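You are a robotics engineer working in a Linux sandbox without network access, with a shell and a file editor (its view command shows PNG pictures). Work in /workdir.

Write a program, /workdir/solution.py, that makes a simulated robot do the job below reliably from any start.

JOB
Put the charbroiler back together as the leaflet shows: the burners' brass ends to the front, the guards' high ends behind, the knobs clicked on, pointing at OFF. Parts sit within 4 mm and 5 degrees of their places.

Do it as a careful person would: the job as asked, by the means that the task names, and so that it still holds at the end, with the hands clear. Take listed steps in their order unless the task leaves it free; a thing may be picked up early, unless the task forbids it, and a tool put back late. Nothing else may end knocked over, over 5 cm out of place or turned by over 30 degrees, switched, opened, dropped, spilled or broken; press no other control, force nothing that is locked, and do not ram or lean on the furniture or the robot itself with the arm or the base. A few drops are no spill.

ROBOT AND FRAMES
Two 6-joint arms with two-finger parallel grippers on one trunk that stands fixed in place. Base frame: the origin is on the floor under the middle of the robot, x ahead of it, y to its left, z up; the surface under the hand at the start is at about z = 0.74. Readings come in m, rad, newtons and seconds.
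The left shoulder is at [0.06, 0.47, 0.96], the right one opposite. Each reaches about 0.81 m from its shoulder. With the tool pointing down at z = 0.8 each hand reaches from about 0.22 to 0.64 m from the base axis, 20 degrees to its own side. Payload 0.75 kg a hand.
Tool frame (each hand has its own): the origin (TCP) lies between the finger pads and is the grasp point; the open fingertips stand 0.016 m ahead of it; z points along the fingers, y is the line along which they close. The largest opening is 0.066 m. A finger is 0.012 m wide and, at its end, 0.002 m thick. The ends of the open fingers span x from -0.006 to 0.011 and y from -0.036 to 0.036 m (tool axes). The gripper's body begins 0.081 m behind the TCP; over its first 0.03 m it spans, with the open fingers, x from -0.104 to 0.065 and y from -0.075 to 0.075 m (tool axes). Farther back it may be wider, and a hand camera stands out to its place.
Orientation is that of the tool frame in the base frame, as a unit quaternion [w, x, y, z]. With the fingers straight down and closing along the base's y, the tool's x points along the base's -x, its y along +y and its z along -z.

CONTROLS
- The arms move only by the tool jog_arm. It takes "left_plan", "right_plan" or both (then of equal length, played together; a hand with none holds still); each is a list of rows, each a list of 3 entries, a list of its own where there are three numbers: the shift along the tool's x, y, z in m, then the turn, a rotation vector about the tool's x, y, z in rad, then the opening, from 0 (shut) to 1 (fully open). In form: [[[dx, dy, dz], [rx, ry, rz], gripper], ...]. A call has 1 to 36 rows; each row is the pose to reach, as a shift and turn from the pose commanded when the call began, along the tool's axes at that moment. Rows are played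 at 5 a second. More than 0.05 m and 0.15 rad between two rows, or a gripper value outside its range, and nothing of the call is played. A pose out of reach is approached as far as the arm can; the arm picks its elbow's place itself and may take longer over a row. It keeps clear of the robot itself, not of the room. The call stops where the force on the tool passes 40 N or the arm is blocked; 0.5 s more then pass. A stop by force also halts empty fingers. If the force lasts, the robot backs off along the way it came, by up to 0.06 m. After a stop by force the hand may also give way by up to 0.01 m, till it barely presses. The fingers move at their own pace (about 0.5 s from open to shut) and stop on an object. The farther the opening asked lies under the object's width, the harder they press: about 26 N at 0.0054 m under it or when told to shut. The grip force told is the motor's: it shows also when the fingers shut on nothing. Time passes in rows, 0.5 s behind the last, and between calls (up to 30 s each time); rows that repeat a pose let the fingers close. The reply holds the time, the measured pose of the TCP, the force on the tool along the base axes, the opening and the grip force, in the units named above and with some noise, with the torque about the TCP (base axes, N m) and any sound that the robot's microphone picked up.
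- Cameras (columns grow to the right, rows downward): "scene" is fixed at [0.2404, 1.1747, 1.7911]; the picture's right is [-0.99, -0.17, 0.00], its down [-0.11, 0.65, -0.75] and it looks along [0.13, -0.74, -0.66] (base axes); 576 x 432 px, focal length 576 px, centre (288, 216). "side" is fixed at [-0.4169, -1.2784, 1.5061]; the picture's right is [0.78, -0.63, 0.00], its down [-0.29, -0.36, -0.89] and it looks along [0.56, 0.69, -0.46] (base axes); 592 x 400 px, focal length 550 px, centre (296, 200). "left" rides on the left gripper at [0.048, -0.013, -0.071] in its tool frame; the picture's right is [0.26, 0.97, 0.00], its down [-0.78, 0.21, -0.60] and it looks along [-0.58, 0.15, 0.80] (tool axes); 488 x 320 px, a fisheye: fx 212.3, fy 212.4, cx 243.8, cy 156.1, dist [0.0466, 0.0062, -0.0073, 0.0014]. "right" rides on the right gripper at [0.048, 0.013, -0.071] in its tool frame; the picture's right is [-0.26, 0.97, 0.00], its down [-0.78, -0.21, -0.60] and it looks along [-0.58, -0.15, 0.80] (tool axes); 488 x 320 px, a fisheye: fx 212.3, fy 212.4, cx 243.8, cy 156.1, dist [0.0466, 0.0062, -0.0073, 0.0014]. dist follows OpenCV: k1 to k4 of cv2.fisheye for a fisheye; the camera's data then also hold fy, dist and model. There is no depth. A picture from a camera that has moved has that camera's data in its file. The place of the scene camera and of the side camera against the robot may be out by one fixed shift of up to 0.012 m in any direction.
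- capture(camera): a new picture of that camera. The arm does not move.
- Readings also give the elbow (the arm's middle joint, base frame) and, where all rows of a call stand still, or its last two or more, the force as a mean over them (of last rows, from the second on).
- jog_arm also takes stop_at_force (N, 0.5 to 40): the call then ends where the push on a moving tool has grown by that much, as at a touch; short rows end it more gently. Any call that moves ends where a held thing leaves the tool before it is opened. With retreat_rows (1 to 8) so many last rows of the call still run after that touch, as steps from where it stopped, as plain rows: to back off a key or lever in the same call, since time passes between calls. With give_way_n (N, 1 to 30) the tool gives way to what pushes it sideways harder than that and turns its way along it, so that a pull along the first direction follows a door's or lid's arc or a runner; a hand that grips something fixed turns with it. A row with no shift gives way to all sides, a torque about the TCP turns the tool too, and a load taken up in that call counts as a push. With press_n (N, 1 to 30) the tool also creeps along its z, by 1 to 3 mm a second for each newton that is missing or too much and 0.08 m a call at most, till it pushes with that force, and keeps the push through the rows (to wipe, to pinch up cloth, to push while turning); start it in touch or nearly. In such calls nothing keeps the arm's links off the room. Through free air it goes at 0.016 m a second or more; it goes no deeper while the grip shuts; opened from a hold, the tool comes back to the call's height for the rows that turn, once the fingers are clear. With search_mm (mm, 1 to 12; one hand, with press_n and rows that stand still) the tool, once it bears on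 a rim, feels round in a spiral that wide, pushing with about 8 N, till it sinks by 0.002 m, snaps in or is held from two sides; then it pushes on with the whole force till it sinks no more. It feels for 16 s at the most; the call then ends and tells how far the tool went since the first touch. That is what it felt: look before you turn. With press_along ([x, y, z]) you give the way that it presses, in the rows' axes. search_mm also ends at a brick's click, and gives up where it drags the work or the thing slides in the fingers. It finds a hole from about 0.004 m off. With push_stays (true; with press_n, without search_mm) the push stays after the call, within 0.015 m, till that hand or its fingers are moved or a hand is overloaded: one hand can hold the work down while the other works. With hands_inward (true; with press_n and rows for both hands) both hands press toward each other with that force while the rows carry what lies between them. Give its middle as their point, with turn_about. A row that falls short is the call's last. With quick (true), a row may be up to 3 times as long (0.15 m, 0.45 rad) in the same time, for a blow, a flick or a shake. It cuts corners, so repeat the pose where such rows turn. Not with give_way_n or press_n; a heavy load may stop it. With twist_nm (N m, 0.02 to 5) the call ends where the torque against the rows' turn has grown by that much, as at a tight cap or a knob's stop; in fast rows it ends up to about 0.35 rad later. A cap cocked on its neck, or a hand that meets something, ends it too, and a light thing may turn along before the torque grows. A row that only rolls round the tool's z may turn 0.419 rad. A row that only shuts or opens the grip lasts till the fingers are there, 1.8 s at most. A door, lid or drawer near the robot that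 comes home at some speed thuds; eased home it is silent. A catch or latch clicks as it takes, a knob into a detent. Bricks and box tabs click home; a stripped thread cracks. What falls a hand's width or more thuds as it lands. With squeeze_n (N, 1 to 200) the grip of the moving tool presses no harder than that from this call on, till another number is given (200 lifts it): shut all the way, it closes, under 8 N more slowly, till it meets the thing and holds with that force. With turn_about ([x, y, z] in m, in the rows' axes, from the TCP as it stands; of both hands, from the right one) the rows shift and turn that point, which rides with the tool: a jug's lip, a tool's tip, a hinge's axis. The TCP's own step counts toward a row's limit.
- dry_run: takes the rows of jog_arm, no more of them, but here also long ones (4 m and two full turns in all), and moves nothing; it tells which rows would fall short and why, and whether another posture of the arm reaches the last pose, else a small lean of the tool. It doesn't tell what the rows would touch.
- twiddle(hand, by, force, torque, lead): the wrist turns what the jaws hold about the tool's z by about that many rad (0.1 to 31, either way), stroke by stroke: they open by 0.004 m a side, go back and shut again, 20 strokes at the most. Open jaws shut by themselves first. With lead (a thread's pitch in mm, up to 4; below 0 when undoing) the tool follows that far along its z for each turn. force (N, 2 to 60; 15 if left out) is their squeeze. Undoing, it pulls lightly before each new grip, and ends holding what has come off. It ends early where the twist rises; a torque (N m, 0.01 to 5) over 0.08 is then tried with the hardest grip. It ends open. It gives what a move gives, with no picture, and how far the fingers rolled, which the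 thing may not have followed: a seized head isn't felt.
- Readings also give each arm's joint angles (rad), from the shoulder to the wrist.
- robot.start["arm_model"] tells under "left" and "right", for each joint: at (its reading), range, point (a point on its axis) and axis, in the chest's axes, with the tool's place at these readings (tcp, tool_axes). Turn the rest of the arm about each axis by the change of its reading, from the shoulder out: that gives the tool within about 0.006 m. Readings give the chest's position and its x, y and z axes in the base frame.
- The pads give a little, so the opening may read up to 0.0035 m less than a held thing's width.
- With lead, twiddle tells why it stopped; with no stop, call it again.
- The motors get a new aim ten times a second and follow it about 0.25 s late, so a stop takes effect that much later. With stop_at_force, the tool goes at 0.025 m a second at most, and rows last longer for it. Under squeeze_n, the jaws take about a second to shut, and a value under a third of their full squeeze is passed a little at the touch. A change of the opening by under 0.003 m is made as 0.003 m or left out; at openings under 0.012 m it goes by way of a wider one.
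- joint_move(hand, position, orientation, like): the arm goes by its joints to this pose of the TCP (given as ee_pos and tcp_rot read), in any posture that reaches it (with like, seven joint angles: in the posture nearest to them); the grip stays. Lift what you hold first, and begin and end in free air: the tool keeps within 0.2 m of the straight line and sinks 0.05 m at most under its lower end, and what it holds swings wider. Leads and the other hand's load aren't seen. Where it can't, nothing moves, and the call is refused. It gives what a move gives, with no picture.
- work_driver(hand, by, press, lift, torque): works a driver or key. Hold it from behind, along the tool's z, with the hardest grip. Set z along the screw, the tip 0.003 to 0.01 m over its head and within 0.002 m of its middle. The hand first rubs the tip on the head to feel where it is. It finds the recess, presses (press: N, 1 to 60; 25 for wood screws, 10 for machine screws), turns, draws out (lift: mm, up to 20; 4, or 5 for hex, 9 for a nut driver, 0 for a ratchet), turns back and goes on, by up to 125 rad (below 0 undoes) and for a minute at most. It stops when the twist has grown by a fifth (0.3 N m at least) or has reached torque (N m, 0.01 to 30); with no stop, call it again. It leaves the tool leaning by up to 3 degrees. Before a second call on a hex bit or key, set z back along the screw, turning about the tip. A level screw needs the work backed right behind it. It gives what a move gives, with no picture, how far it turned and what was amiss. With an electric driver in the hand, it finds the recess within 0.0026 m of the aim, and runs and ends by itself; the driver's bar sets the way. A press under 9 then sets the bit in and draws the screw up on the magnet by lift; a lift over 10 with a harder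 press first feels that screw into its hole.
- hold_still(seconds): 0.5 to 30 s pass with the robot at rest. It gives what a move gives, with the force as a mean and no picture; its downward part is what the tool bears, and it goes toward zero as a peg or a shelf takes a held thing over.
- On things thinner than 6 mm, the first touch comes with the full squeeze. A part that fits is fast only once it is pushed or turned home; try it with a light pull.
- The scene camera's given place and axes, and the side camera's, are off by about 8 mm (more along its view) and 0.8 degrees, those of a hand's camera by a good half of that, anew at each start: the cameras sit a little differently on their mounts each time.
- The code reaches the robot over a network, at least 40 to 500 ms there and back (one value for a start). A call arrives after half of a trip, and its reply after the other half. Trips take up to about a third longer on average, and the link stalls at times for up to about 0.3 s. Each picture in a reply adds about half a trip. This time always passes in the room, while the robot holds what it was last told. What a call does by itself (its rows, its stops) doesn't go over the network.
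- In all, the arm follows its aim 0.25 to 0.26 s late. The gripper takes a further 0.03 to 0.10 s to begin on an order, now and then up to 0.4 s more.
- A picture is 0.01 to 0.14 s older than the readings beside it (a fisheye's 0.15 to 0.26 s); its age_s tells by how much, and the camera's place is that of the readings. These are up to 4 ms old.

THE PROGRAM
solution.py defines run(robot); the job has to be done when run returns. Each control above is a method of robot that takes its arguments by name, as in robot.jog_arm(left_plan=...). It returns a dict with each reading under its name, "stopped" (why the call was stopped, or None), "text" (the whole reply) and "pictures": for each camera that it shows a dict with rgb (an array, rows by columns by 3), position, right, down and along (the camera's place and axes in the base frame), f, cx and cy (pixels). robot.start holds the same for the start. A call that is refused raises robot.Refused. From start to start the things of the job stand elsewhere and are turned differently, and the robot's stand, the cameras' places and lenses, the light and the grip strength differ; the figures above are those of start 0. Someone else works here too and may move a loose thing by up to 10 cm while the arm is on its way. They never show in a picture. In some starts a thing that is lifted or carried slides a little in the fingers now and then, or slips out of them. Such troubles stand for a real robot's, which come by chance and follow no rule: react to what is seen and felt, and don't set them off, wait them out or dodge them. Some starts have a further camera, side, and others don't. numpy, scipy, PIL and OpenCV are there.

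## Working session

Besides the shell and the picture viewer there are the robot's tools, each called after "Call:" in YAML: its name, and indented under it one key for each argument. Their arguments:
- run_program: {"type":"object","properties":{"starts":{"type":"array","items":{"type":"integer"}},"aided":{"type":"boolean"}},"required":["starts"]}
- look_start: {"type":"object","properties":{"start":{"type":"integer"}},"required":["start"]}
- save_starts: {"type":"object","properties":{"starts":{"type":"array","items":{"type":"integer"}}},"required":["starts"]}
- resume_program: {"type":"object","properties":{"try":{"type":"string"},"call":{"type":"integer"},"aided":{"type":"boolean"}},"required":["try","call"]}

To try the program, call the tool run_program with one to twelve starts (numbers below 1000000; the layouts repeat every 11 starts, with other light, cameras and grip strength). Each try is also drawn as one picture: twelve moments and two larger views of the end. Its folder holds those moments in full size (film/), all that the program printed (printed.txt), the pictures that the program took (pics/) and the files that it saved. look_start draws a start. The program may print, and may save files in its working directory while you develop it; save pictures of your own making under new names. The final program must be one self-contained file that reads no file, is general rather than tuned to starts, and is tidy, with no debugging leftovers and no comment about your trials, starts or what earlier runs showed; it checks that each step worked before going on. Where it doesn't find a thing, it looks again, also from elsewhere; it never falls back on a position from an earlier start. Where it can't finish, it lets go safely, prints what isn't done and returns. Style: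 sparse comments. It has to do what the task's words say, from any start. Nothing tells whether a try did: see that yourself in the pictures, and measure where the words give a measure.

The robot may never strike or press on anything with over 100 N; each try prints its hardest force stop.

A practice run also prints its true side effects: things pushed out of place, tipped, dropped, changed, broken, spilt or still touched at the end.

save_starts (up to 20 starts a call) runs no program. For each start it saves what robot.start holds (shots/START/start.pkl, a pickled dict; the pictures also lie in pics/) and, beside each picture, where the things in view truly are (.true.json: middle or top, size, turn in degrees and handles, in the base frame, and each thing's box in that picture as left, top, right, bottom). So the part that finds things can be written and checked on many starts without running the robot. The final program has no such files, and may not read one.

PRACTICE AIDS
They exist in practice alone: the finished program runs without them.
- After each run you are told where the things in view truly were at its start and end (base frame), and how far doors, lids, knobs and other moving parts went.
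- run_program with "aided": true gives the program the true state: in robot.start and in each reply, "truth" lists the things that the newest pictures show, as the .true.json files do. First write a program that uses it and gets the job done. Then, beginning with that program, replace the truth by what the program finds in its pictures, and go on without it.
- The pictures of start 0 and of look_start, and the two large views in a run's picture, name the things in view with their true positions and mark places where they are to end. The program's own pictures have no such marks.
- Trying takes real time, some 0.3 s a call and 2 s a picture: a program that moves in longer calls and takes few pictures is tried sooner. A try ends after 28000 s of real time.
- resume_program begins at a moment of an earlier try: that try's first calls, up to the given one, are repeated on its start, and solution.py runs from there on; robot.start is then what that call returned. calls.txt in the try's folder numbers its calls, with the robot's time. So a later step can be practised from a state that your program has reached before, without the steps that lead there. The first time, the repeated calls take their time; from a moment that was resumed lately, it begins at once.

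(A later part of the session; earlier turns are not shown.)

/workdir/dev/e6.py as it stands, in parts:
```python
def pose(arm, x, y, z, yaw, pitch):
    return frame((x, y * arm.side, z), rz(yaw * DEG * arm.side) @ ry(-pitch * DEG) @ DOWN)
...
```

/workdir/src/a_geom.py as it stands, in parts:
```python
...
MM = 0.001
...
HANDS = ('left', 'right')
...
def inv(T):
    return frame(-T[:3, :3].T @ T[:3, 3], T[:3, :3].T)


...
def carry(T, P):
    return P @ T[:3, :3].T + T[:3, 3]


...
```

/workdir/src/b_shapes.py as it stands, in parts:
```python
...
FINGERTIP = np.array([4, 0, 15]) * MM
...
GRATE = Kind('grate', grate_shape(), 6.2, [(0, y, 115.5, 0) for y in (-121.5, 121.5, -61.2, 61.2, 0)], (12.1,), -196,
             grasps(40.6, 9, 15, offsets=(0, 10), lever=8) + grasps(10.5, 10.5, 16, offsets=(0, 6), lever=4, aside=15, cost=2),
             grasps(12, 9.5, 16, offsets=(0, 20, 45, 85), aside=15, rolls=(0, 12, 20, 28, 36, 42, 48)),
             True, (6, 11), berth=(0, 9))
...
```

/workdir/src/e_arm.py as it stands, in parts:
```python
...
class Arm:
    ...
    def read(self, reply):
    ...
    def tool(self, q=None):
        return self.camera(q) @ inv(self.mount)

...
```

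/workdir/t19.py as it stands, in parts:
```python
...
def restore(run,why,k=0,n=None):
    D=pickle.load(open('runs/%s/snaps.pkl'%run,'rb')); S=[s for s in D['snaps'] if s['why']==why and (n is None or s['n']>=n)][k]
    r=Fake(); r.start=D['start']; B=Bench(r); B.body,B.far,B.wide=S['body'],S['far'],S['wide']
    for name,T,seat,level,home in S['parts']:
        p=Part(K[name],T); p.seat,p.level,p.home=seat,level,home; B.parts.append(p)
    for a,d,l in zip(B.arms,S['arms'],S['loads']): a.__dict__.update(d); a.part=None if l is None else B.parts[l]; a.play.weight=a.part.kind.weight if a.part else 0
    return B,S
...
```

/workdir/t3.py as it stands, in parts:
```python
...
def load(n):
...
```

```bash
cd /workdir && cat src/b_shapes.py; cat t50.py
```

```text
# ---------------------------------------------------------------- the charbroiler, its parts and the hand
# The body's frame lies on the table under the firebox with x to the back. A part's frame lies
# under its middle, with x along it (to the back when it is in place).

PITCH, INNER, OUTER, LEDGE, STEM, WALL_TOP = 100.5, 151.2, 166.4, 79.5, -232.2, 157.7
STEPS = ((85.5, 49.3), (101.8, 81.6), (113.0, 115.5), (123.9, 127.6), (135.2, 0))
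SIDES, ROWS = (-1, 1), (-PITCH, PITCH, 0)


def body_shape():
    under, end, plate, panel = 12.3, 135.2, -140.9, -191.2
    solids = [box(-85.5, 85.5, -INNER, INNER, under, 29.8), box(end, 136.5, -172.7, 172.7, under, 229.8),
              box(plate, -end, -OUTER, OUTER, under, 99.8), box(panel, plate, -OUTER, OUTER, under, 59.7),
              box(-260.8, panel, -OUTER, OUTER, under, LEDGE)]
    for s in SIDES:
        solids += [box(-end, end, s * INNER, s * OUTER, under, WALL_TOP),
                   box(panel, plate, s * 102.5, s * OUTER, 59.7, LEDGE),
                   box(plate, -end, s * INNER, s * OUTER, 99.8, 169.8)]
        solids += [box(s * x, s * far, -INNER, INNER, under, z) for (x, z), (far, _) in zip(STEPS, STEPS[1:])]
        for y, t in itertools.product(ROWS, SIDES):
            solids += [box(s * 86.4, s * 101.8, y + t * 13.7, y + t * 21.2, 49.3, 59.7),
                       box(s * 103.5, s * 113.0, y + t * 27.8, y + t * 35.4, 81.6, 88.1)]
    solids += [prism(2, LEDGE, 90.3, circle(STEM, y, 3.5, 16)) for y in ROWS]
    return Shape([(v, 'steel') for v in solids])


def patch(x0, x1, y, z):
    return np.array([(x0, -y, z), (x1, -y, z), (x1, y, z), (x0, y, z)])


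def burner_shape():
    solids = [(box(-100, -50.8, -11.4, 11.4, 0, 23), 'brass'), (box(80.5, 100.2, -11.6, 11.6, 0, 23.1), 'iron'),
              (prism(0, -50.8, 80.5, circle(0, 12, 11.9)), 'iron')]
    ports = [(patch(x - 1.4, x + 1.4, 1.4, 24), 'white') for x in range(-40, 69, 9)]
    return Shape(solids, [(patch(-88.7, -64.3, 6, 23), 'iron')] + ports)


def radiant_shape():
    return Shape([(prism(0, -111, 111, [(0, 26.9), (-26.1, 11.4), (-26.1, 0), (26.1, 0), (26.1, 11.4)]), 'copper')])


def grate_shape():
    bar = np.array([(9.8, 1.8), (20.3, 1.8), (20.3, 20.6), (18.5, 23.5), (11.6, 23.5), (9.8, 20.6)])
    solids = [prism(0, -122, 122, bar * (s, 1)) for s in SIDES] + [box(-4, 4, -9.8, 9.8, 1.2, 8)]
    return Shape([(v, 'iron') for v in solids + [box(s * 110.9, s * 122, -28.8, 28.8, 0, 10) for s in SIDES]])


def guard_shape():
    end = 133.5
    solids = [box(-end, end, s * 12, s * 10.5, 0, 13.9) for s in SIDES] + [box(-end, end, -12, 12, 13.9, 15.4)]
    solids += [prism(1, -1.1, 1.1, [(-end, 15.4), (end, 15.4), (end, 82.2), (28.9, 82.2), (-end, 34.7)])]
    return Shape([(v, 'steel') for v in solids])


def trough_shape():
    solids = [box(-100, 100, s * 20, s * 22, 0, 40) for s in SIDES] + [box(s * 98, s * 100, -20, 20, 0, 40) for s in SIDES]
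    return Shape([(v, 'steel') for v in solids + [box(-98, 98, -20, 20, 0, 2)]])


def knob_shape():
    disc = np.array([(*p, z) for r, z in ((18.8, 0), (17.0, 14.9)) for p in circle(0, 0, r, 24)])
    return Shape([(disc, 'iron'), (box(-16.4, 16.4, -5.4, 5.4, 14.9, 30.6), 'iron')],
                 [(patch(1, 15.5, 1.6, 30.6), 'white')], step=MM)


def finger_solids(side, opening=0.0):
    """One finger in the tool's frame, in mm."""
    layers = ((15.0, -0.9, 9.0, 0.0, 2.1), (-40.0, -20.8, 19.8, 5.54, 26.4), (-57.5, -27.1, 19.8, 7.3, 28.0))
    wedge = np.array([(x, y, z) for z, x0, x1, y0, y1 in layers for x in (x0, x1) for y in (y0, y1)])
    solids = wedge, prism(1, 7.8, 26.6, circle(18.1, -50.5, 9.8, 24)), box(-18.3, 22.5, 7.8, 28.5, -81, -57.5)
    return [((v + (0, opening / 2, 0)) * (1, side, 1), 'iron') for v in solids]


def thinned(P, cell):
    return P[np.unique(np.floor(P / cell).astype(int), axis=0, return_index=True)[1]]


def skin(x0, x1, y0, y1, z0, z1, step=12):
    """Points on the faces of a box, in metres."""
    axes = [np.linspace(a, b, int((b - a) / step) + 2) for a, b in ((x0, x1), (y0, y1), (z0, z1))]
    P = np.array(list(itertools.product(*axes)))
    return P[((P == (x0, y0, z0)) | (P == (x1, y1, z1))).any(1)] * MM


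FULL_OPENING = 0.066
FINGERTIP = np.array([4, 0, 15]) * MM
PADS = frame(FINGERTIP - (0, 0, 6 * MM))
OPEN_FINGERS = Shape(finger_solids(-1, 66) + finger_solids(1, 66), step=0.5 * MM, outline_only=True)
FINGER_EDGES = Shape(finger_solids(1)).P
FINGER_POINTS = thinned(FINGER_EDGES, 5 * MM)
PALM_POINTS = np.vstack([skin(-24, 20, -75, 75, -104, -75), skin(-106, -55, -23, 23, -140, -100, 18),
                         skin(38, 66, -24, 24, -92, -70, 18), skin(-38, 38, -38, 38, -200, -110, 30)])
HAND_CORNERS = np.array([*itertools.product((-24, 20), (-75, -62, -50, 50, 62, 75), (-75,)),
                         *itertools.product((-106, 66), (-23, 23), (-92,))]) * MM
BODY = body_shape()
BODY_BLOCKS = [skin(-261, -141, -167, 167, 0, 80, 40), skin(-141, 136, -167, 167, 0, 158, 40),
               skin(135, 137, -173, 173, 0, 230, 40)]


def fingers_at(opening, points=FINGER_POINTS):
    return [(points + (0, opening / 2, 0)) * (1, s, 1) for s in SIDES]


def both_ways(values):
    return sorted({s * v for v in values for s in SIDES})


def grasps(width, tip, touch, middle=0, offsets=(0, 12, 24, 36), lever=20, aside=0, rolls=(0,), turn=0, cost=0.0):
    """Tool poses on a part, with the fingertips down to tip and the middle of their touch at touch."""
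    found = []
    choices = both_ways(offsets), both_ways([aside]), both_ways(rolls), range(-40, 41, 8), (0, 180)
    for offset, y, roll, pitch, flip in itertools.product(*choices):
        R = rz((turn + flip) * DEG) @ rx(roll * DEG) @ ry(pitch * DEG) @ DOWN
        depth = (5 * abs(R[2, 0]) + (width / 2 + 2) * abs(R[2, 1]) + tip - touch) / R[2, 2]
        pose = frame(np.array([middle + offset, y, touch]) * MM - R @ (FINGERTIP - (0, 0, depth * MM)), R)
        found.append((pose, width * MM, cost + (offset / lever) ** 2 + (pitch / 40) ** 2 + (roll / 25) ** 2))
    return found


def trough_grasps():
    """A trough is taken by a wall. It shows where it lies along the fingers only if an end is under the camera."""
    ends = np.array([(-98, 0, 36), (98, 0, 36)]) * MM
    return [(pose, width, cost + 4 * (carry(inv(pose), ends)[:, 0].max() > 50 * MM))
            for pose, width, cost in grasps(2.0, 26, 33, offsets=(0, 28, 54, 64), lever=70, aside=21)]


class Kind:
    """A sort of part. At the heights of its gates above the seat it enters a guide; on its way down it keeps a berth
    to the front and to the middle. It may be taken rolled by tilts, and let go askew (roll, sideways shift, height). At shelf it can
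    wait on the body's ledge."""

    def __init__(self, name, shape, weight, seats, gates, shelf, holds, tows=(), reversible=False, tilts=(),
                 askew=((0, 0, 0),), berth=(0, 0)):
        self.name, self.shape, self.weight, self.shelf = name, shape, weight, shelf * MM
        self.berths = [-np.array([berth[0], berth[1] * np.sign(y), 0]) * MM for _, y, _, _ in seats]
        self.seats, self.gates = [frame(np.array(p) * MM, rz(yaw * DEG)) for *p, yaw in seats], np.array(gates) * MM
        self.turns = [frame(R=rz(a)) for a in ((0, np.pi) if reversible else (0,))]
        self.yaws = np.arange(0, 360 / len(self.turns), 4 if shape.high[0] > 50 * MM else 45) * DEG
        self.tilts = np.array(both_ways((0,) + tilts)) * DEG
        self.askew = np.array(sorted({(s * r, s * y, z) for r, y, z in askew for s in SIDES})) * (DEG, MM, MM)
        self.points = thinned(shape.P, 7 * MM)
        holds = [hold for hold in holds if shape.distance(carry(hold[0], PALM_POINTS)).min() > 6 * MM]
        self.grasps, self.widths, self.grasp_costs = (np.array(column) for column in zip(*holds))
        tows = [hold for hold in tows if self.clears(hold[0], hold[1] + 14 * MM)]
        self.tows, self.tow_width = np.array([hold[0] for hold in tows]), max([hold[1] for hold in tows], default=0)

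    def clears(self, tool, opening):
        return self.shape.distance(carry(tool, np.vstack([*fingers_at(opening), PALM_POINTS]))).min() > MM

    def ends(self, pose):
        return carry(pose, np.array([self.shape.low, self.shape.high]) * (1, 0, 0))

    def misfit(self, pose, wanted):
        """How far the two ends lie from where they are wanted, in the level axes of that place."""
        return (self.ends(pose) - self.ends(wanted)) @ rz(yaw_of(wanted))

    def perches(self):
        """Ways to lie over a seat: home, or with an end or both held up by a guide."""
        length, heights = self.shape.high[0] - self.shape.low[0], (0, *self.gates)
        return [frame((0, 0, (a + b) / 2), ry(np.arcsin((a - b) / length)))
                for a, b in itertools.product(heights, heights) if abs(a - b) < length / 4]


BURNER = Kind('burner', burner_shape(), 2.8, [(0, y, 49.3, 0) for y in ROWS], (32.3, 10.4), -210,
              grasps(23.6, 2.5, 12, rolls=(0, 7)) + grasps(23.6, 1, 12, rolls=(14, 20, 26), cost=0.3),
              grasps(23.6, 3, 12, offsets=(0, 30, 70), rolls=(0, 12, 24)),
              askew=[(0, 0, z) for z in (0, 6, 12, 17, 22)] + [(roll, 0, z) for roll in (8, 15) for z in (0, 10)])
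RADIANT = Kind('radiant', radiant_shape(), 1.6, [(0, y, 81.6, 0) for y in ROWS], (33.9, 6.5), -196,
               grasps(52.2, 3, 7) + grasps(52.2, 5.5, 8.5, cost=1),
               grasps(52.2, 3, 7, offsets=(0, 40, 85), rolls=(0, 7)), True, (4, 7),
               [(roll, 0, z) for roll in (0, 4, 7, 10) for z in (0, 4, 10, 16)])
GRATE = Kind('grate', grate_shape(), 6.2, [(0, y, 115.5, 0) for y in (-121.5, 121.5, -61.2, 61.2, 0)], (12.1,), -196,
             grasps(40.6, 9, 15, offsets=(0, 10), lever=8) + grasps(10.5, 10.5, 16, offsets=(0, 6), lever=4, aside=15, cost=2),
             grasps(12, 9.5, 16, offsets=(0, 20, 45, 85), aside=15, rolls=(0, 12, 20, 28, 36, 42, 48)),
             True, (6, 11), berth=(0, 9))
GUARD = Kind('guard', guard_shape(), 1.5, [(0, s * 158.8, WALL_TOP - 13.9, 0) for s in SIDES], (13.9,), -210,
             grasps(2.2, 55, 66, middle=12), grasps(2.2, 28, 38, offsets=(0, 40, 80), rolls=(0, 12)),
             tilts=(6, 12), askew=[(6, 0.7, 0)], berth=(12, 0))
TROUGH = Kind('trough', trough_shape(), 1.2, [(-166, 0, 59.7, 90)], (40.1, 19.8), -201,
              trough_grasps(), grasps(2.0, 26, 33, offsets=(0, 40, 70), aside=21, rolls=(0, 12, 24)),
              True, (6, 11, 16, 22, 28), askew=[(0, 0, 0), (5, 1, 0)], berth=(5, 0))
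KNOB = Kind('knob', knob_shape(), 0.3, [(STEM, y, LEDGE, 0) for y in ROWS], (10.8,), -222,
            grasps(10.8, 18, 24, offsets=(0,)) + grasps(32.8, 18, 24, offsets=(0,), turn=90, cost=1.5))
KINDS = BURNER, RADIANT, GRATE, GUARD, TROUGH, KNOB
exec(open('t19.py').read().rsplit('if __name__',1)[0])
np.set_printoptions(precision=3,suppress=True,linewidth=200)
run,a,b=sys.argv[1],int(sys.argv[2]),int(sys.argv[3])
for m in pickle.load(open('runs/%s/moves.pkl'%run,'rb')):
    if a<=m['n']<=b: print(m['n'],'q',m['q'],'goal',m['path'][-1],'c',m['c'],'F',m['force'])
for s in pickle.load(open('runs/%s/snaps.pkl'%run,'rb'))['snaps']:
    if s['why']=='halt' and a<=s['n']<=b: print('halt',s['n'],'q0',s['q0'],'q',s['arms'][1]['q'],'\n',np.array(s['path'])[:4])
```

```bash
cd /workdir && cat t19.py | head -40; cat dev/dbg.py | head -120
```

```text
exec(open('t3.py').read().split("if __name__")[0])
def restore(run,why,k=0,n=None):
    D=pickle.load(open('runs/%s/snaps.pkl'%run,'rb')); S=[s for s in D['snaps'] if s['why']==why and (n is None or s['n']>=n)][k]
    r=Fake(); r.start=D['start']; B=Bench(r); B.body,B.far,B.wide=S['body'],S['far'],S['wide']
    for name,T,seat,level,home in S['parts']:
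        p=Part(K[name],T); p.seat,p.level,p.home=seat,level,home; B.parts.append(p)
    for a,d,l in zip(B.arms,S['arms'],S['loads']): a.__dict__.update(d); a.part=None if l is None else B.parts[l]; a.play.weight=a.part.kind.weight if a.part else 0
    return B,S
def parts_room(B,arm,q):
    tool,fingers=arm.tool(q),np.vstack(fingers_at(arm.opening))
    G=[carry(tool,fingers),carry(tool,PALM_POINTS),arm.forearm(q)]+([carry(tool@arm.held,arm.part.kind.points)] if arm.part else [])
    return np.array([[B.bounds(P),B.gap(P,arm.part,.1)] for P in G]).ravel()/MM
if __name__=='__main__':
    np.set_printoptions(precision=2,suppress=True,linewidth=200)
    B,S=restore(sys.argv[1],'route'); arm=B.arms[HANDS.index(S['hand'])]
    for q in (arm.q,S['goal']):
        tool=arm.tool(q)
        for height in np.arange(0,9)*30*MM:
            raised = shifted(tool, height * UP)
            wrist = raised[:3, 3] - HAND * raised[:3, 2] - arm.shoulder
            rung = arm.joints(shifted(raised, -unit(wrist) * max(norm(wrist) - 0.585, 0)))
            print(rung,arm.tool(rung)[:3,3],parts_room(B,arm,rung).round())


# ======== development hooks
import pickle, time, traceback
np.set_printoptions(precision=1, suppress=True, linewidth=200)
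KNAME = {'tube burner': 'burner', 'flame radiant': 'radiant', 'cast iron grate': 'grate', 'splash guard': 'guard', 'grease trough': 'trough', 'gas knob': 'knob'}
class Spy:
    def __init__(s, robot): s.r, s.start, s.Refused, s.n, s.truth, s.last, s.t = robot, robot.start, robot.Refused, 0, robot.start.get('truth'), robot.start, 0
    def __getattr__(s, name):
        def call(**kw):
            s.n += 1
            r = getattr(s.r, name)(**kw)
            if name == 'capture': s.truth, s.raw = r.get('truth'), r['pictures'][kw['camera']]
            else:
                s.last, s.t = r, r.get('time_s', s.t)
                extra = [l for l in r['text'].split('\n') if any(w in l.lower() for w in ('sound', 'heard', 'click', 'thud', 'reach', 'short', 'left the', 'slid'))]
                if r.get('stopped') or extra or 'press_n' in kw and name == 'jog_arm': log('!!', name, r.get('stopped'), ' / '.join(l for l in r['text'].split('\n') if not l.startswith(('left_', 'right_', 'chest', 'time_s')))[:330])
            return r
        return call
SPY = None; W = np.eye(4); DUMP = []; JOB = None
def log(*a): print('%4d' % SPY.n, *a, flush=True, file=OUT)
def true_poses():
    return [(KNAME[t['name']], flat(t['centre'][0], t['centre'][1], (t['yaw'] + (0 if t['name'] == 'grease trough' else 90)) * DEG, t['foot_top_z'][0]), t) for t in SPY.truth or [] if t['name'] in KNAME]
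def versus(part):
    c = [(norm((inv(W) @ T)[:3, 3] - part.pose[:3, 3]), inv(W) @ T, t) for k, T, t in true_poses() if k == part.kind.name]
    if not c: return ''
    d, T, t = min(c, key=lambda x: x[0])
    if d > .06: return 'true: none near'
    T = min((T @ u for u in part.kind.turns), key=lambda U: norm(U - part.pose))
    mid = carry(part.pose, (part.kind.shape.low + part.kind.shape.high) / 2)
    e = (np.r_[T[:2, 3], t['centre'][2]] - mid) @ rz(yaw_of(part.pose))
    return 'true-mine %s yaw %.1f' % (e / MM, wrap(yaw_of(T) - yaw_of(part.pose)) / DEG)
def desc(s):
    G = s.grasp; rel = inv(s.spot.pose) @ s.pose
    return '%s p%.0f r%.0f o%.0f w%.0f t%.0f z%.0f op%.1f h%.0f' % (s.arm.hand[0], np.arcsin(G[2, 0]) / DEG, np.arcsin(G[2, 1]) / DEG, carry(G, FINGERTIP - (0, 0, .004))[0] / MM, s.width / MM, np.arcsin(rel[2, 1]) / DEG, rel[2, 3] / MM, (s.opening - s.width) / 2 / MM, s.hover / MM)
def hook(cls, name):
    def deco(f):
        old = getattr(cls, name); setattr(cls, name, lambda *a, **k: f(old, *a, **k))
    return deco
def tw(T): d = untwist(T); return np.r_[d[:3] / MM, d[3:] / DEG]
FITS = []
@hook(Fit, '__init__')
def _(old, s, pic, shape, guess, cov, *a, **k):
    old(s, pic, shape, guess, cov, *a, **k); FITS.append((shape, s, guess)); del FITS[:-30]
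@hook(Job, 'survey')
def _(old, job):
    global W, JOB
    JOB = job; old(job); b = job.bench
    log('survey', {k.name: b.missing(k) for k in KINDS if b.missing(k)}, 'body', b.body[:2, 3] / MM, '%.2f' % (yaw_of(b.body) / DEG), 'cpu %.0f' % time.process_time())
    tr = [(KNAME[t['name']], np.array(t['centre'][:2])) for t in SPY.start.get('truth') or [] if t['name'] in KNAME]
    if tr:
        pairs = [(p.pose[:2, 3], min((c for k, c in tr if k == p.kind.name), key=lambda c: norm(c - p.pose[:2, 3]), default=np.zeros(2))) for p in b.parts]
        A, B = map(np.array, zip(*[(a, c) for a, c in pairs if norm(a - c) < .04] or pairs))
        a, c = A - A.mean(0), B - B.mean(0); yaw = np.arctan2((a[:, 0] * c[:, 1] - a[:, 1] * c[:, 0]).sum(), (a * c).sum())
        W = frame(np.r_[B.mean(0) - rz(yaw)[:2, :2] @ A.mean(0), 0], rz(yaw))
        log('W', tw(W), 'rms %.1f' % (np.sqrt(((A @ W[:2, :2].T + W[:2, 3] - B) ** 2).mean()) / MM), 'true body', (W @ b.body)[:2, 3] / MM, '%.2f' % (yaw_of(W @ b.body) / DEG))
TARGET = None
@hook(Bench, 'look')
def _(old, b, arm, *a, **k):
    before, held = arm.tool(), arm.held; del FITS[:]
    v = old(b, arm, *a, **k)
    f = [f for s, f, g in FITS if s is BODY]
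    txt = 'look ' + ('body n%d s%.2f' % (f[-1].count, f[-1].support) if f else '') + ' dtool %s' % tw(inv(before) @ arm.tool())
    if arm.part:
        f = [f for s, f, g in FITS if s is arm.part.kind.shape]
        if f: txt += ' | load s%.2f/%d d%s' % (arm.load_support, len(f), tw(inv(PADS) @ arm.held @ inv(held) @ PADS))
        if TARGET is not None: m = arm.part.kind.misfit(arm.part.pose, TARGET) / MM; txt += ' | x%.1f y%.1f,%.1f z%.1f,%.1f' % (m[:, 0].mean(), *m[:, 1], *m[:, 2])
        txt += ' ' + versus(arm.part)
    log(txt)
    DUMP.append(dict(n=SPY.n, raw=SPY.raw, hand=arm.hand, q=arm.q, camera=v.camera, cov=v.cov, mount=arm.mount, opening=arm.opening, held=arm.held, load=b.parts.index(arm.part) if arm.part else None, body=b.body, parts=[(p.kind.name, p.pose, p.seat) for p in b.parts], truth=SPY.truth, W=W))
    return v
@hook(Bench, 'measure')
def _(old, b, part, *a, **k):
    before = part.pose; del FITS[:]
    ok = old(b, part, *a, **k); f = max((f for s, f, g in FITS if s is part.kind.shape), key=lambda f: f.merit)
    log('measure', part.kind.name, bool(ok), 'n%d s%.2f' % (f.count, f.support), 'd', tw(inv(before) @ part.pose), versus(part)); return ok
@hook(Plan, '__init__')
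def _(old, P, b, part, *a, **k):
    t = time.process_time(); old(P, b, part, *a, **k)
    log('PLAN', part.kind.name, (part.pose[:3, 3] / MM).round(), 'cost %.1f %.1fs' % (P.cost, time.process_time() - t), 'seat', P.steps[-1].spot.seat if P.steps else None, ' | '.join(desc(s) for s in P.steps))
@hook(Job, 'put')
def _(old, job, part, stance):
    global TARGET
    TARGET = stance.pose
    try: return old(job, part, stance)
    finally: TARGET = None
@hook(Arm, 'set_fingers')
def _(old, arm, w, *a, **k):
    before = arm.tool(); old(arm, w, *a, **k)
    if w == 0 or arm.part: log('fingers %.1f -> %.1f' % (w / MM, arm.opening / MM), 'F%.0f' % SPY.last[arm.hand + '_gripper_force'], 'moved', tw(inv(before) @ arm.tool()))
@hook(Arm, 'creep')
def _(old, arm, goal, point=None, *a, **k):
    old(arm, goal, point, *a, **k)
    p = goal[:3, 3] if point is None else point
    if VERBOSE: log('  creep err', (carry(arm.tool() @ inv(goal), p) - p) / MM, untwist(arm.tool() @ inv(goal))[3:] / DEG)
MOVES = []
@hook(Arm, 'move')
def _(old, arm, path, pace=FAST, touching=False):
    q0, c0, side = arm.q, unchain(arm.command), arm.play.side
    try: old(arm, path, pace, touching)
    except Halted: snap('halt', hand=arm.hand, q0=q0, path=path); raise
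    MOVES.append(dict(n=SPY.n, t=SPY.t, hand=arm.hand, q0=q0, c0=c0, side0=side, side=arm.play.side, path=np.array(path), c=unchain(arm.command), q=arm.q, pace=pace, rest=0, free=not touching, load=arm.part and arm.part.kind.name, held=arm.held, force=SPY.last[arm.hand + '_wrist_force']))
@hook(Rake, '__init__')
def _(old, r, b, part):
    old(r, b, part); log('RAKE', part.kind.name, ((r.shift / MM).round(), r.opening, r.gripping) if r.tools else None, [round(np.arccos(-T[2, 2]) / DEG) for T in r.tools])
def snap(why, **more):
    b = JOB.bench
    arms = [{k: v for k, v in a.__dict__.items() if k not in ('robot', 'play', 'part', 'sights')} for a in b.arms]
    SNAPS.append(dict(n=SPY.n, why=why, body=b.body, far=b.far, wide=b.wide, parts=[(p.kind.name, p.pose, p.seat, p.level, p.home) for p in b.parts], arms=arms, loads=[b.parts.index(a.part) if a.part in b.parts else None for a in b.arms], more=[(copy.deepcopy(a.play.__dict__), list(a.sights)) for a in b.arms], rested=[p.rested for p in b.parts], **more))
SNAPS = []
old_route = find_route
def find_route(bench, arm, goal, *a, **k):
    t = time.process_time()
    try: r = old_route(bench, arm, goal, *a, **k)
    except Halted: snap('route', hand=arm.hand, goal=goal); raise
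    if time.process_time() - t > 3: log('slow route %.1f' % (time.process_time() - t))
    return r
@hook(Job, 'recover')
def _(old, job, trouble):
    log('TROUBLE', trouble); snap('trouble', lost=job.bench.parts.index(trouble.part) if isinstance(trouble, Lost) else None); old(job, trouble)
```

View /workdir/runs/032_start52/film.png

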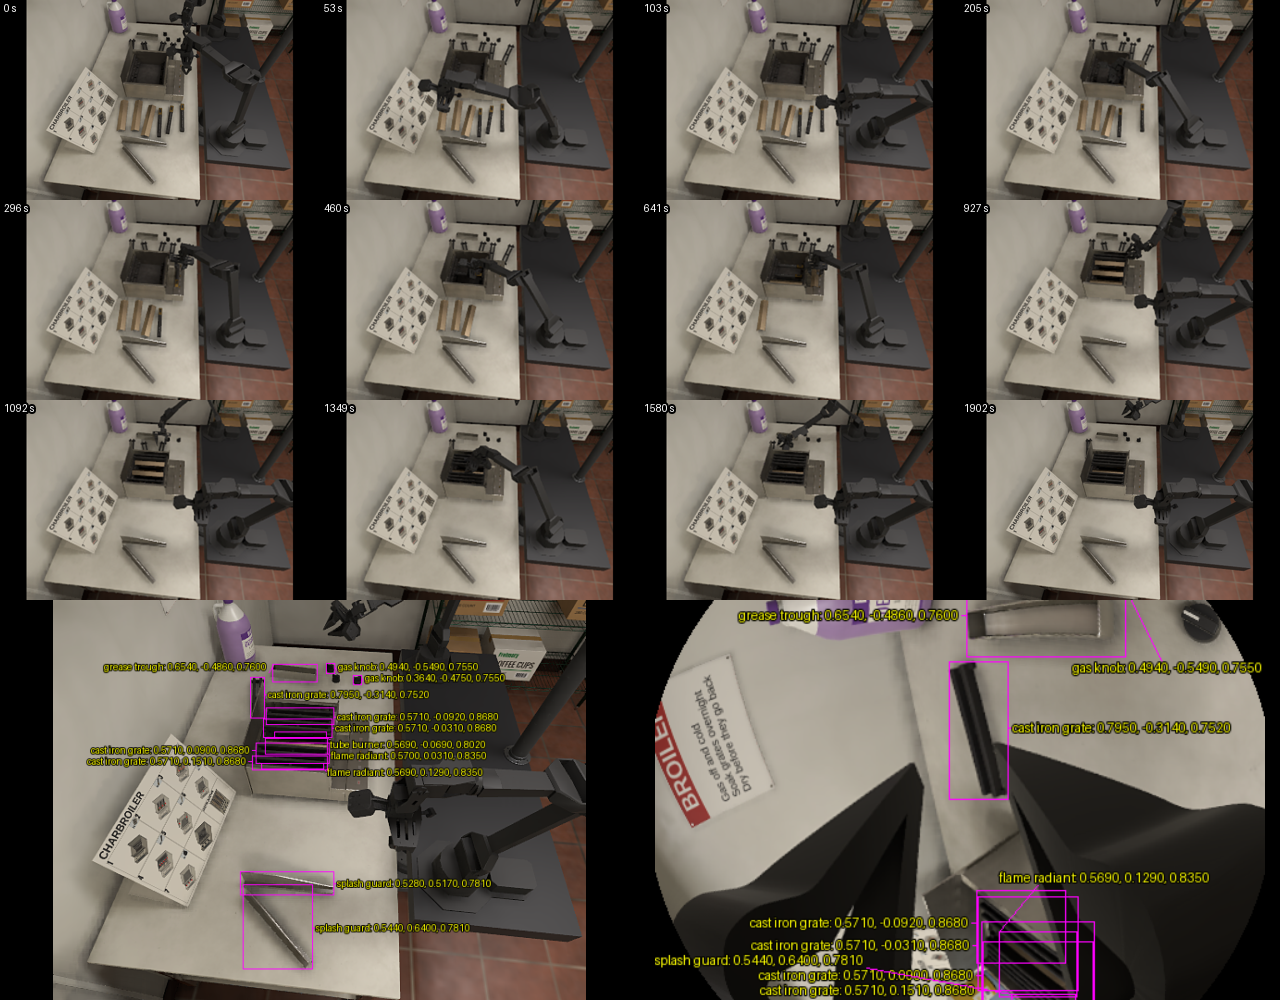

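```bash
cd /workdir && cat > t51.py <<'E'
exec(open('t19.py').read().rsplit('if __name__',1)[0])
np.set_printoptions(precision=1,suppress=True,linewidth=200)
run=sys.argv[1]
D=pickle.load(open('runs/%s/snaps.pkl'%run,'rb'))
for k,S in enumerate([s for s in D['snaps'] if s['why']=='halt']):
    B,_=restore(run,'halt',k); arm=B.arms[HANDS.index(S['hand'])]
    g=[p for p in B.parts if p.kind is GRATE and p.seat is None]
    if not g: continue
    P=max(g,key=lambda p:p.pose[0,3]).pose
    f=lambda q:carry(inv(P)@arm.tool(q),FINGERTIP)/MM
    print(S['n'],'start',f(S['q0']),'halt',f(arm.q),'op %.1f'%(arm.opening/MM),'path',f(S['path'][0]),f(S['path'][1]), 'q0',np.round(S['q0']*100),'dq',np.round((arm.q-S['q0'])*1000),'dpath',np.round((S['path'][0]-S['q0'])*1000))
E
python3 t51.py 032_start52; grep -n "fingers" runs/032_start52/log.txt | head -20
```

```text
10 start [ 0.5 14.4 13.7] halt [ 9.5 43.9 13.4] op 0.0 path [ 7.7 43.9  9.7] [15.4 72.9  9.7] q0 [ 35. 117.  80. -74.  58. -77.] dq [  27. -117.  247. -157.  -70.  203.] dpath [  26. -106.  239. -164.  -65.  206.]
22 start [ 0.7 14.2 12.8] halt [ 7.6 39.2 12.2] op 0.0 path [ 7.5 43.5  9.9] [15.3 72.5  9.9] q0 [ 35. 119.  72. -60.  72. -92.] dq [  22. -114.  239. -103.  -88.  143.] dpath [  24. -121.  258. -106.  -87.  150.]
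34 start [-0.  14.2 16.4] halt [ 5.2 24.1 20.3] op 0.0 path [ 7.5 43.5  9.9] [15.3 72.5  9.9] q0 [ 36. 117.  73. -61.  73. -91.] dq [ 11. -66. 127. -47. -59.  70.] dpath [  22. -119.  270. -111. -113.  165.]
46 start [-21.1  14.1  13.5] halt [-15.2  27.1  20.1] op 0.0 path [-12.5  43.5   9.9] [-4.7 72.5  9.9] q0 [ 33. 118.  74. -63.  70. -91.] dq [ 13. -84. 152. -55. -60.  89.] dpath [  22. -118.  250.  -83.  -86.  135.]
71 start [-0.3 14.6 15.2] halt [ 0.7 35.1 16.8] op 0.0 path [-0.3 45.3 10.4] [-0.3 75.3 10.4] q0 [ 13. 116.  84.  84.  54.  82.] dq [  -3.  -87.  183.  148.  -49. -177.] dpath [  -4. -109.  251.  203.  -71. -235.]
83 start [ 0.6 15.1 13.8] halt [ 2.3 24.9 24.2] op 0.0 path [-0.  44.9  9.8] [-0.  74.9  9.8] q0 [ 39. 120.  75. -77.  65. -72.] dq [  6. -82. 141. -75. -54. 103.] dpath [  10. -124.  269. -133.  -89.  188.]
96 start [ 0.7 15.6 15.9] halt [ 0.4 24.7 22.9] op 0.0 path [ 0.  44.9 10.5] [ 0.  74.9 10.5] q0 [ 13. 119.  73.  69.  68. 101.] dq [  0. -75. 136.  61. -61. -73.] dpath [  -1. -124.  274.  120. -104. -155.]
130 start [-0.2 15.1 16.9] halt [ 4.4 28.9 15. ] op 0.0 path [ 7.7 43.9  9.9] [15.5 72.8  9.9] q0 [ 33. 116.  80. -72.  57. -82.] dq [ 11. -60. 134. -87. -52. 110.] dpath [  21. -103.  241. -164.  -84.  208.]
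143 start [ 0.  15.5 14.9] halt [ 4.4 32.  15.6] op 0.0 path [ 7.7 43.9  9.9] [15.5 72.8  9.9] q0 [ 33. 120.  74. -71.  59. -83.] dq [  14.  -81.  171. -111.  -59.  143.] dpath [  22. -112.  250. -151.  -80.  197.]
157 start [-19.9  14.2  17.2] halt [-19.3  23.2  19.1] op 0.0 path [-12.3  43.9   9.9] [-4.5 72.8  9.9] q0 [ 30. 120.  72. -65.  59. -91.] dq [  5. -54. 110. -68. -43.  87.] dpath [  21. -122.  286. -198. -113.  249.]
169 start [ 0.1 15.7 14.8] halt [ 2.7 25.3 20. ] op 0.3 path [ 7.9 44.4  9.8] [15.7 73.3  9.8] q0 [ 32. 117.  84. -90.  44. -62.] dq [  11.  -50.   94. -107.  -12.  124.] dpath [  26.  -94.  221. -240.  -35.  278.]
181 start [-0.4 16.2 16.3] halt [ 2.  22.2 22.9] op 0.0 path [ 7.9 44.4  9.7] [15.7 73.4  9.7] q0 [ 33. 118.  83. -93.  47. -61.] dq [  7. -44.  75. -73. -19.  90.] dpath [  20.  -97.  226. -203.  -54.  253.]
192 start [-0.4 13.5 17.3] halt [ 0.7 17.5 23.9] op 0.0 path [ 7.9 44.4  9.8] [15.7 73.3  9.8] q0 [ 33. 120.  77. -87.  49. -67.] dq [  3. -39.  63. -52. -19.  61.] dpath [  22. -113.  268. -251.  -72.  304.]
204 start [-45.1  16.2  15.1] halt [-42.1  24.5  20.4] op 0.0 path [-37.1  44.4   9.6] [-29.3  73.4   9.6] q0 [ 25. 119.  80. -81.  41. -76.] dq [   9.  -51.   95. -105.  -22.  122.] dpath [  22. -102.  238. -279.  -54.  315.]
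7:   9 fingers 0.0 -> 18.4 F8 moved [-0.4 -1.4  0.6  0.5 -0.1 -0.1]
18:  21 fingers 0.0 -> 17.7 F7 moved [-0.6 -0.6  0.2  0.2 -0.1  0.2]
29:  33 fingers 0.0 -> 15.6 F8 moved [-0.5 -2.6 -1.2  0.3 -0.2  0.1]
40:  45 fingers 0.0 -> 17.3 F7 moved [ 0.2  2.1  1.6 -0.   0.1 -0. ]
51:  59 fingers 0.0 -> 17.0 F6 moved [ 0.2  0.7  0.5 -0.2 -0.  -0. ]
61:  70 fingers 0.0 -> 18.0 F8 moved [ 0.  -1.1 -0.   0.3 -0.1 -0.1]
72:  82 fingers 0.0 -> 18.2 F8 moved [-1.1  2.4  1.6 -0.3 -0.2 -0.5]
83:  95 fingers 0.0 -> 16.3 F7 moved [ 0.7  1.3  0.4 -0.5  0.2 -0.2]
94: 107 fingers 0.0 -> 17.2 F6 moved [0.5 0.7 0.9 0.2 0.  0.1]
104: 117 fingers 0.0 -> 16.5 F7 moved [-0.2 -0.7  0.9  0.3 -0.1 -0.2]
114: 129 fingers 0.0 -> 16.3 F7 moved [ 1.  -1.8 -0.7  0.1  0.3 -0. ]
125: 142 fingers 0.0 -> 17.7 F8 moved [ 0.6  1.   1.4  0.2  0.3 -0.2]
136: 156 fingers 0.0 -> 16.0 F6 moved [ 0.1 -0.5 -0.2 -0.1 -0.1 -0.6]
147: 168 fingers 0.0 -> 18.9 F7 moved [-0.4 -0.5  0.3  0.  -0.3 -0.2]
158: 180 fingers 0.0 -> 17.9 F7 moved [ 0.5  2.   0.9  0.   0.2 -0.3]
169: 191 fingers 0.0 -> 16.8 F7 moved [ 0.6 -1.6  0.7  0.1  0.2 -0.2]
180: 203 fingers 0.0 -> 18.9 F8 moved [-0.   1.   0.1 -0.3 -0.2 -0.3]
```

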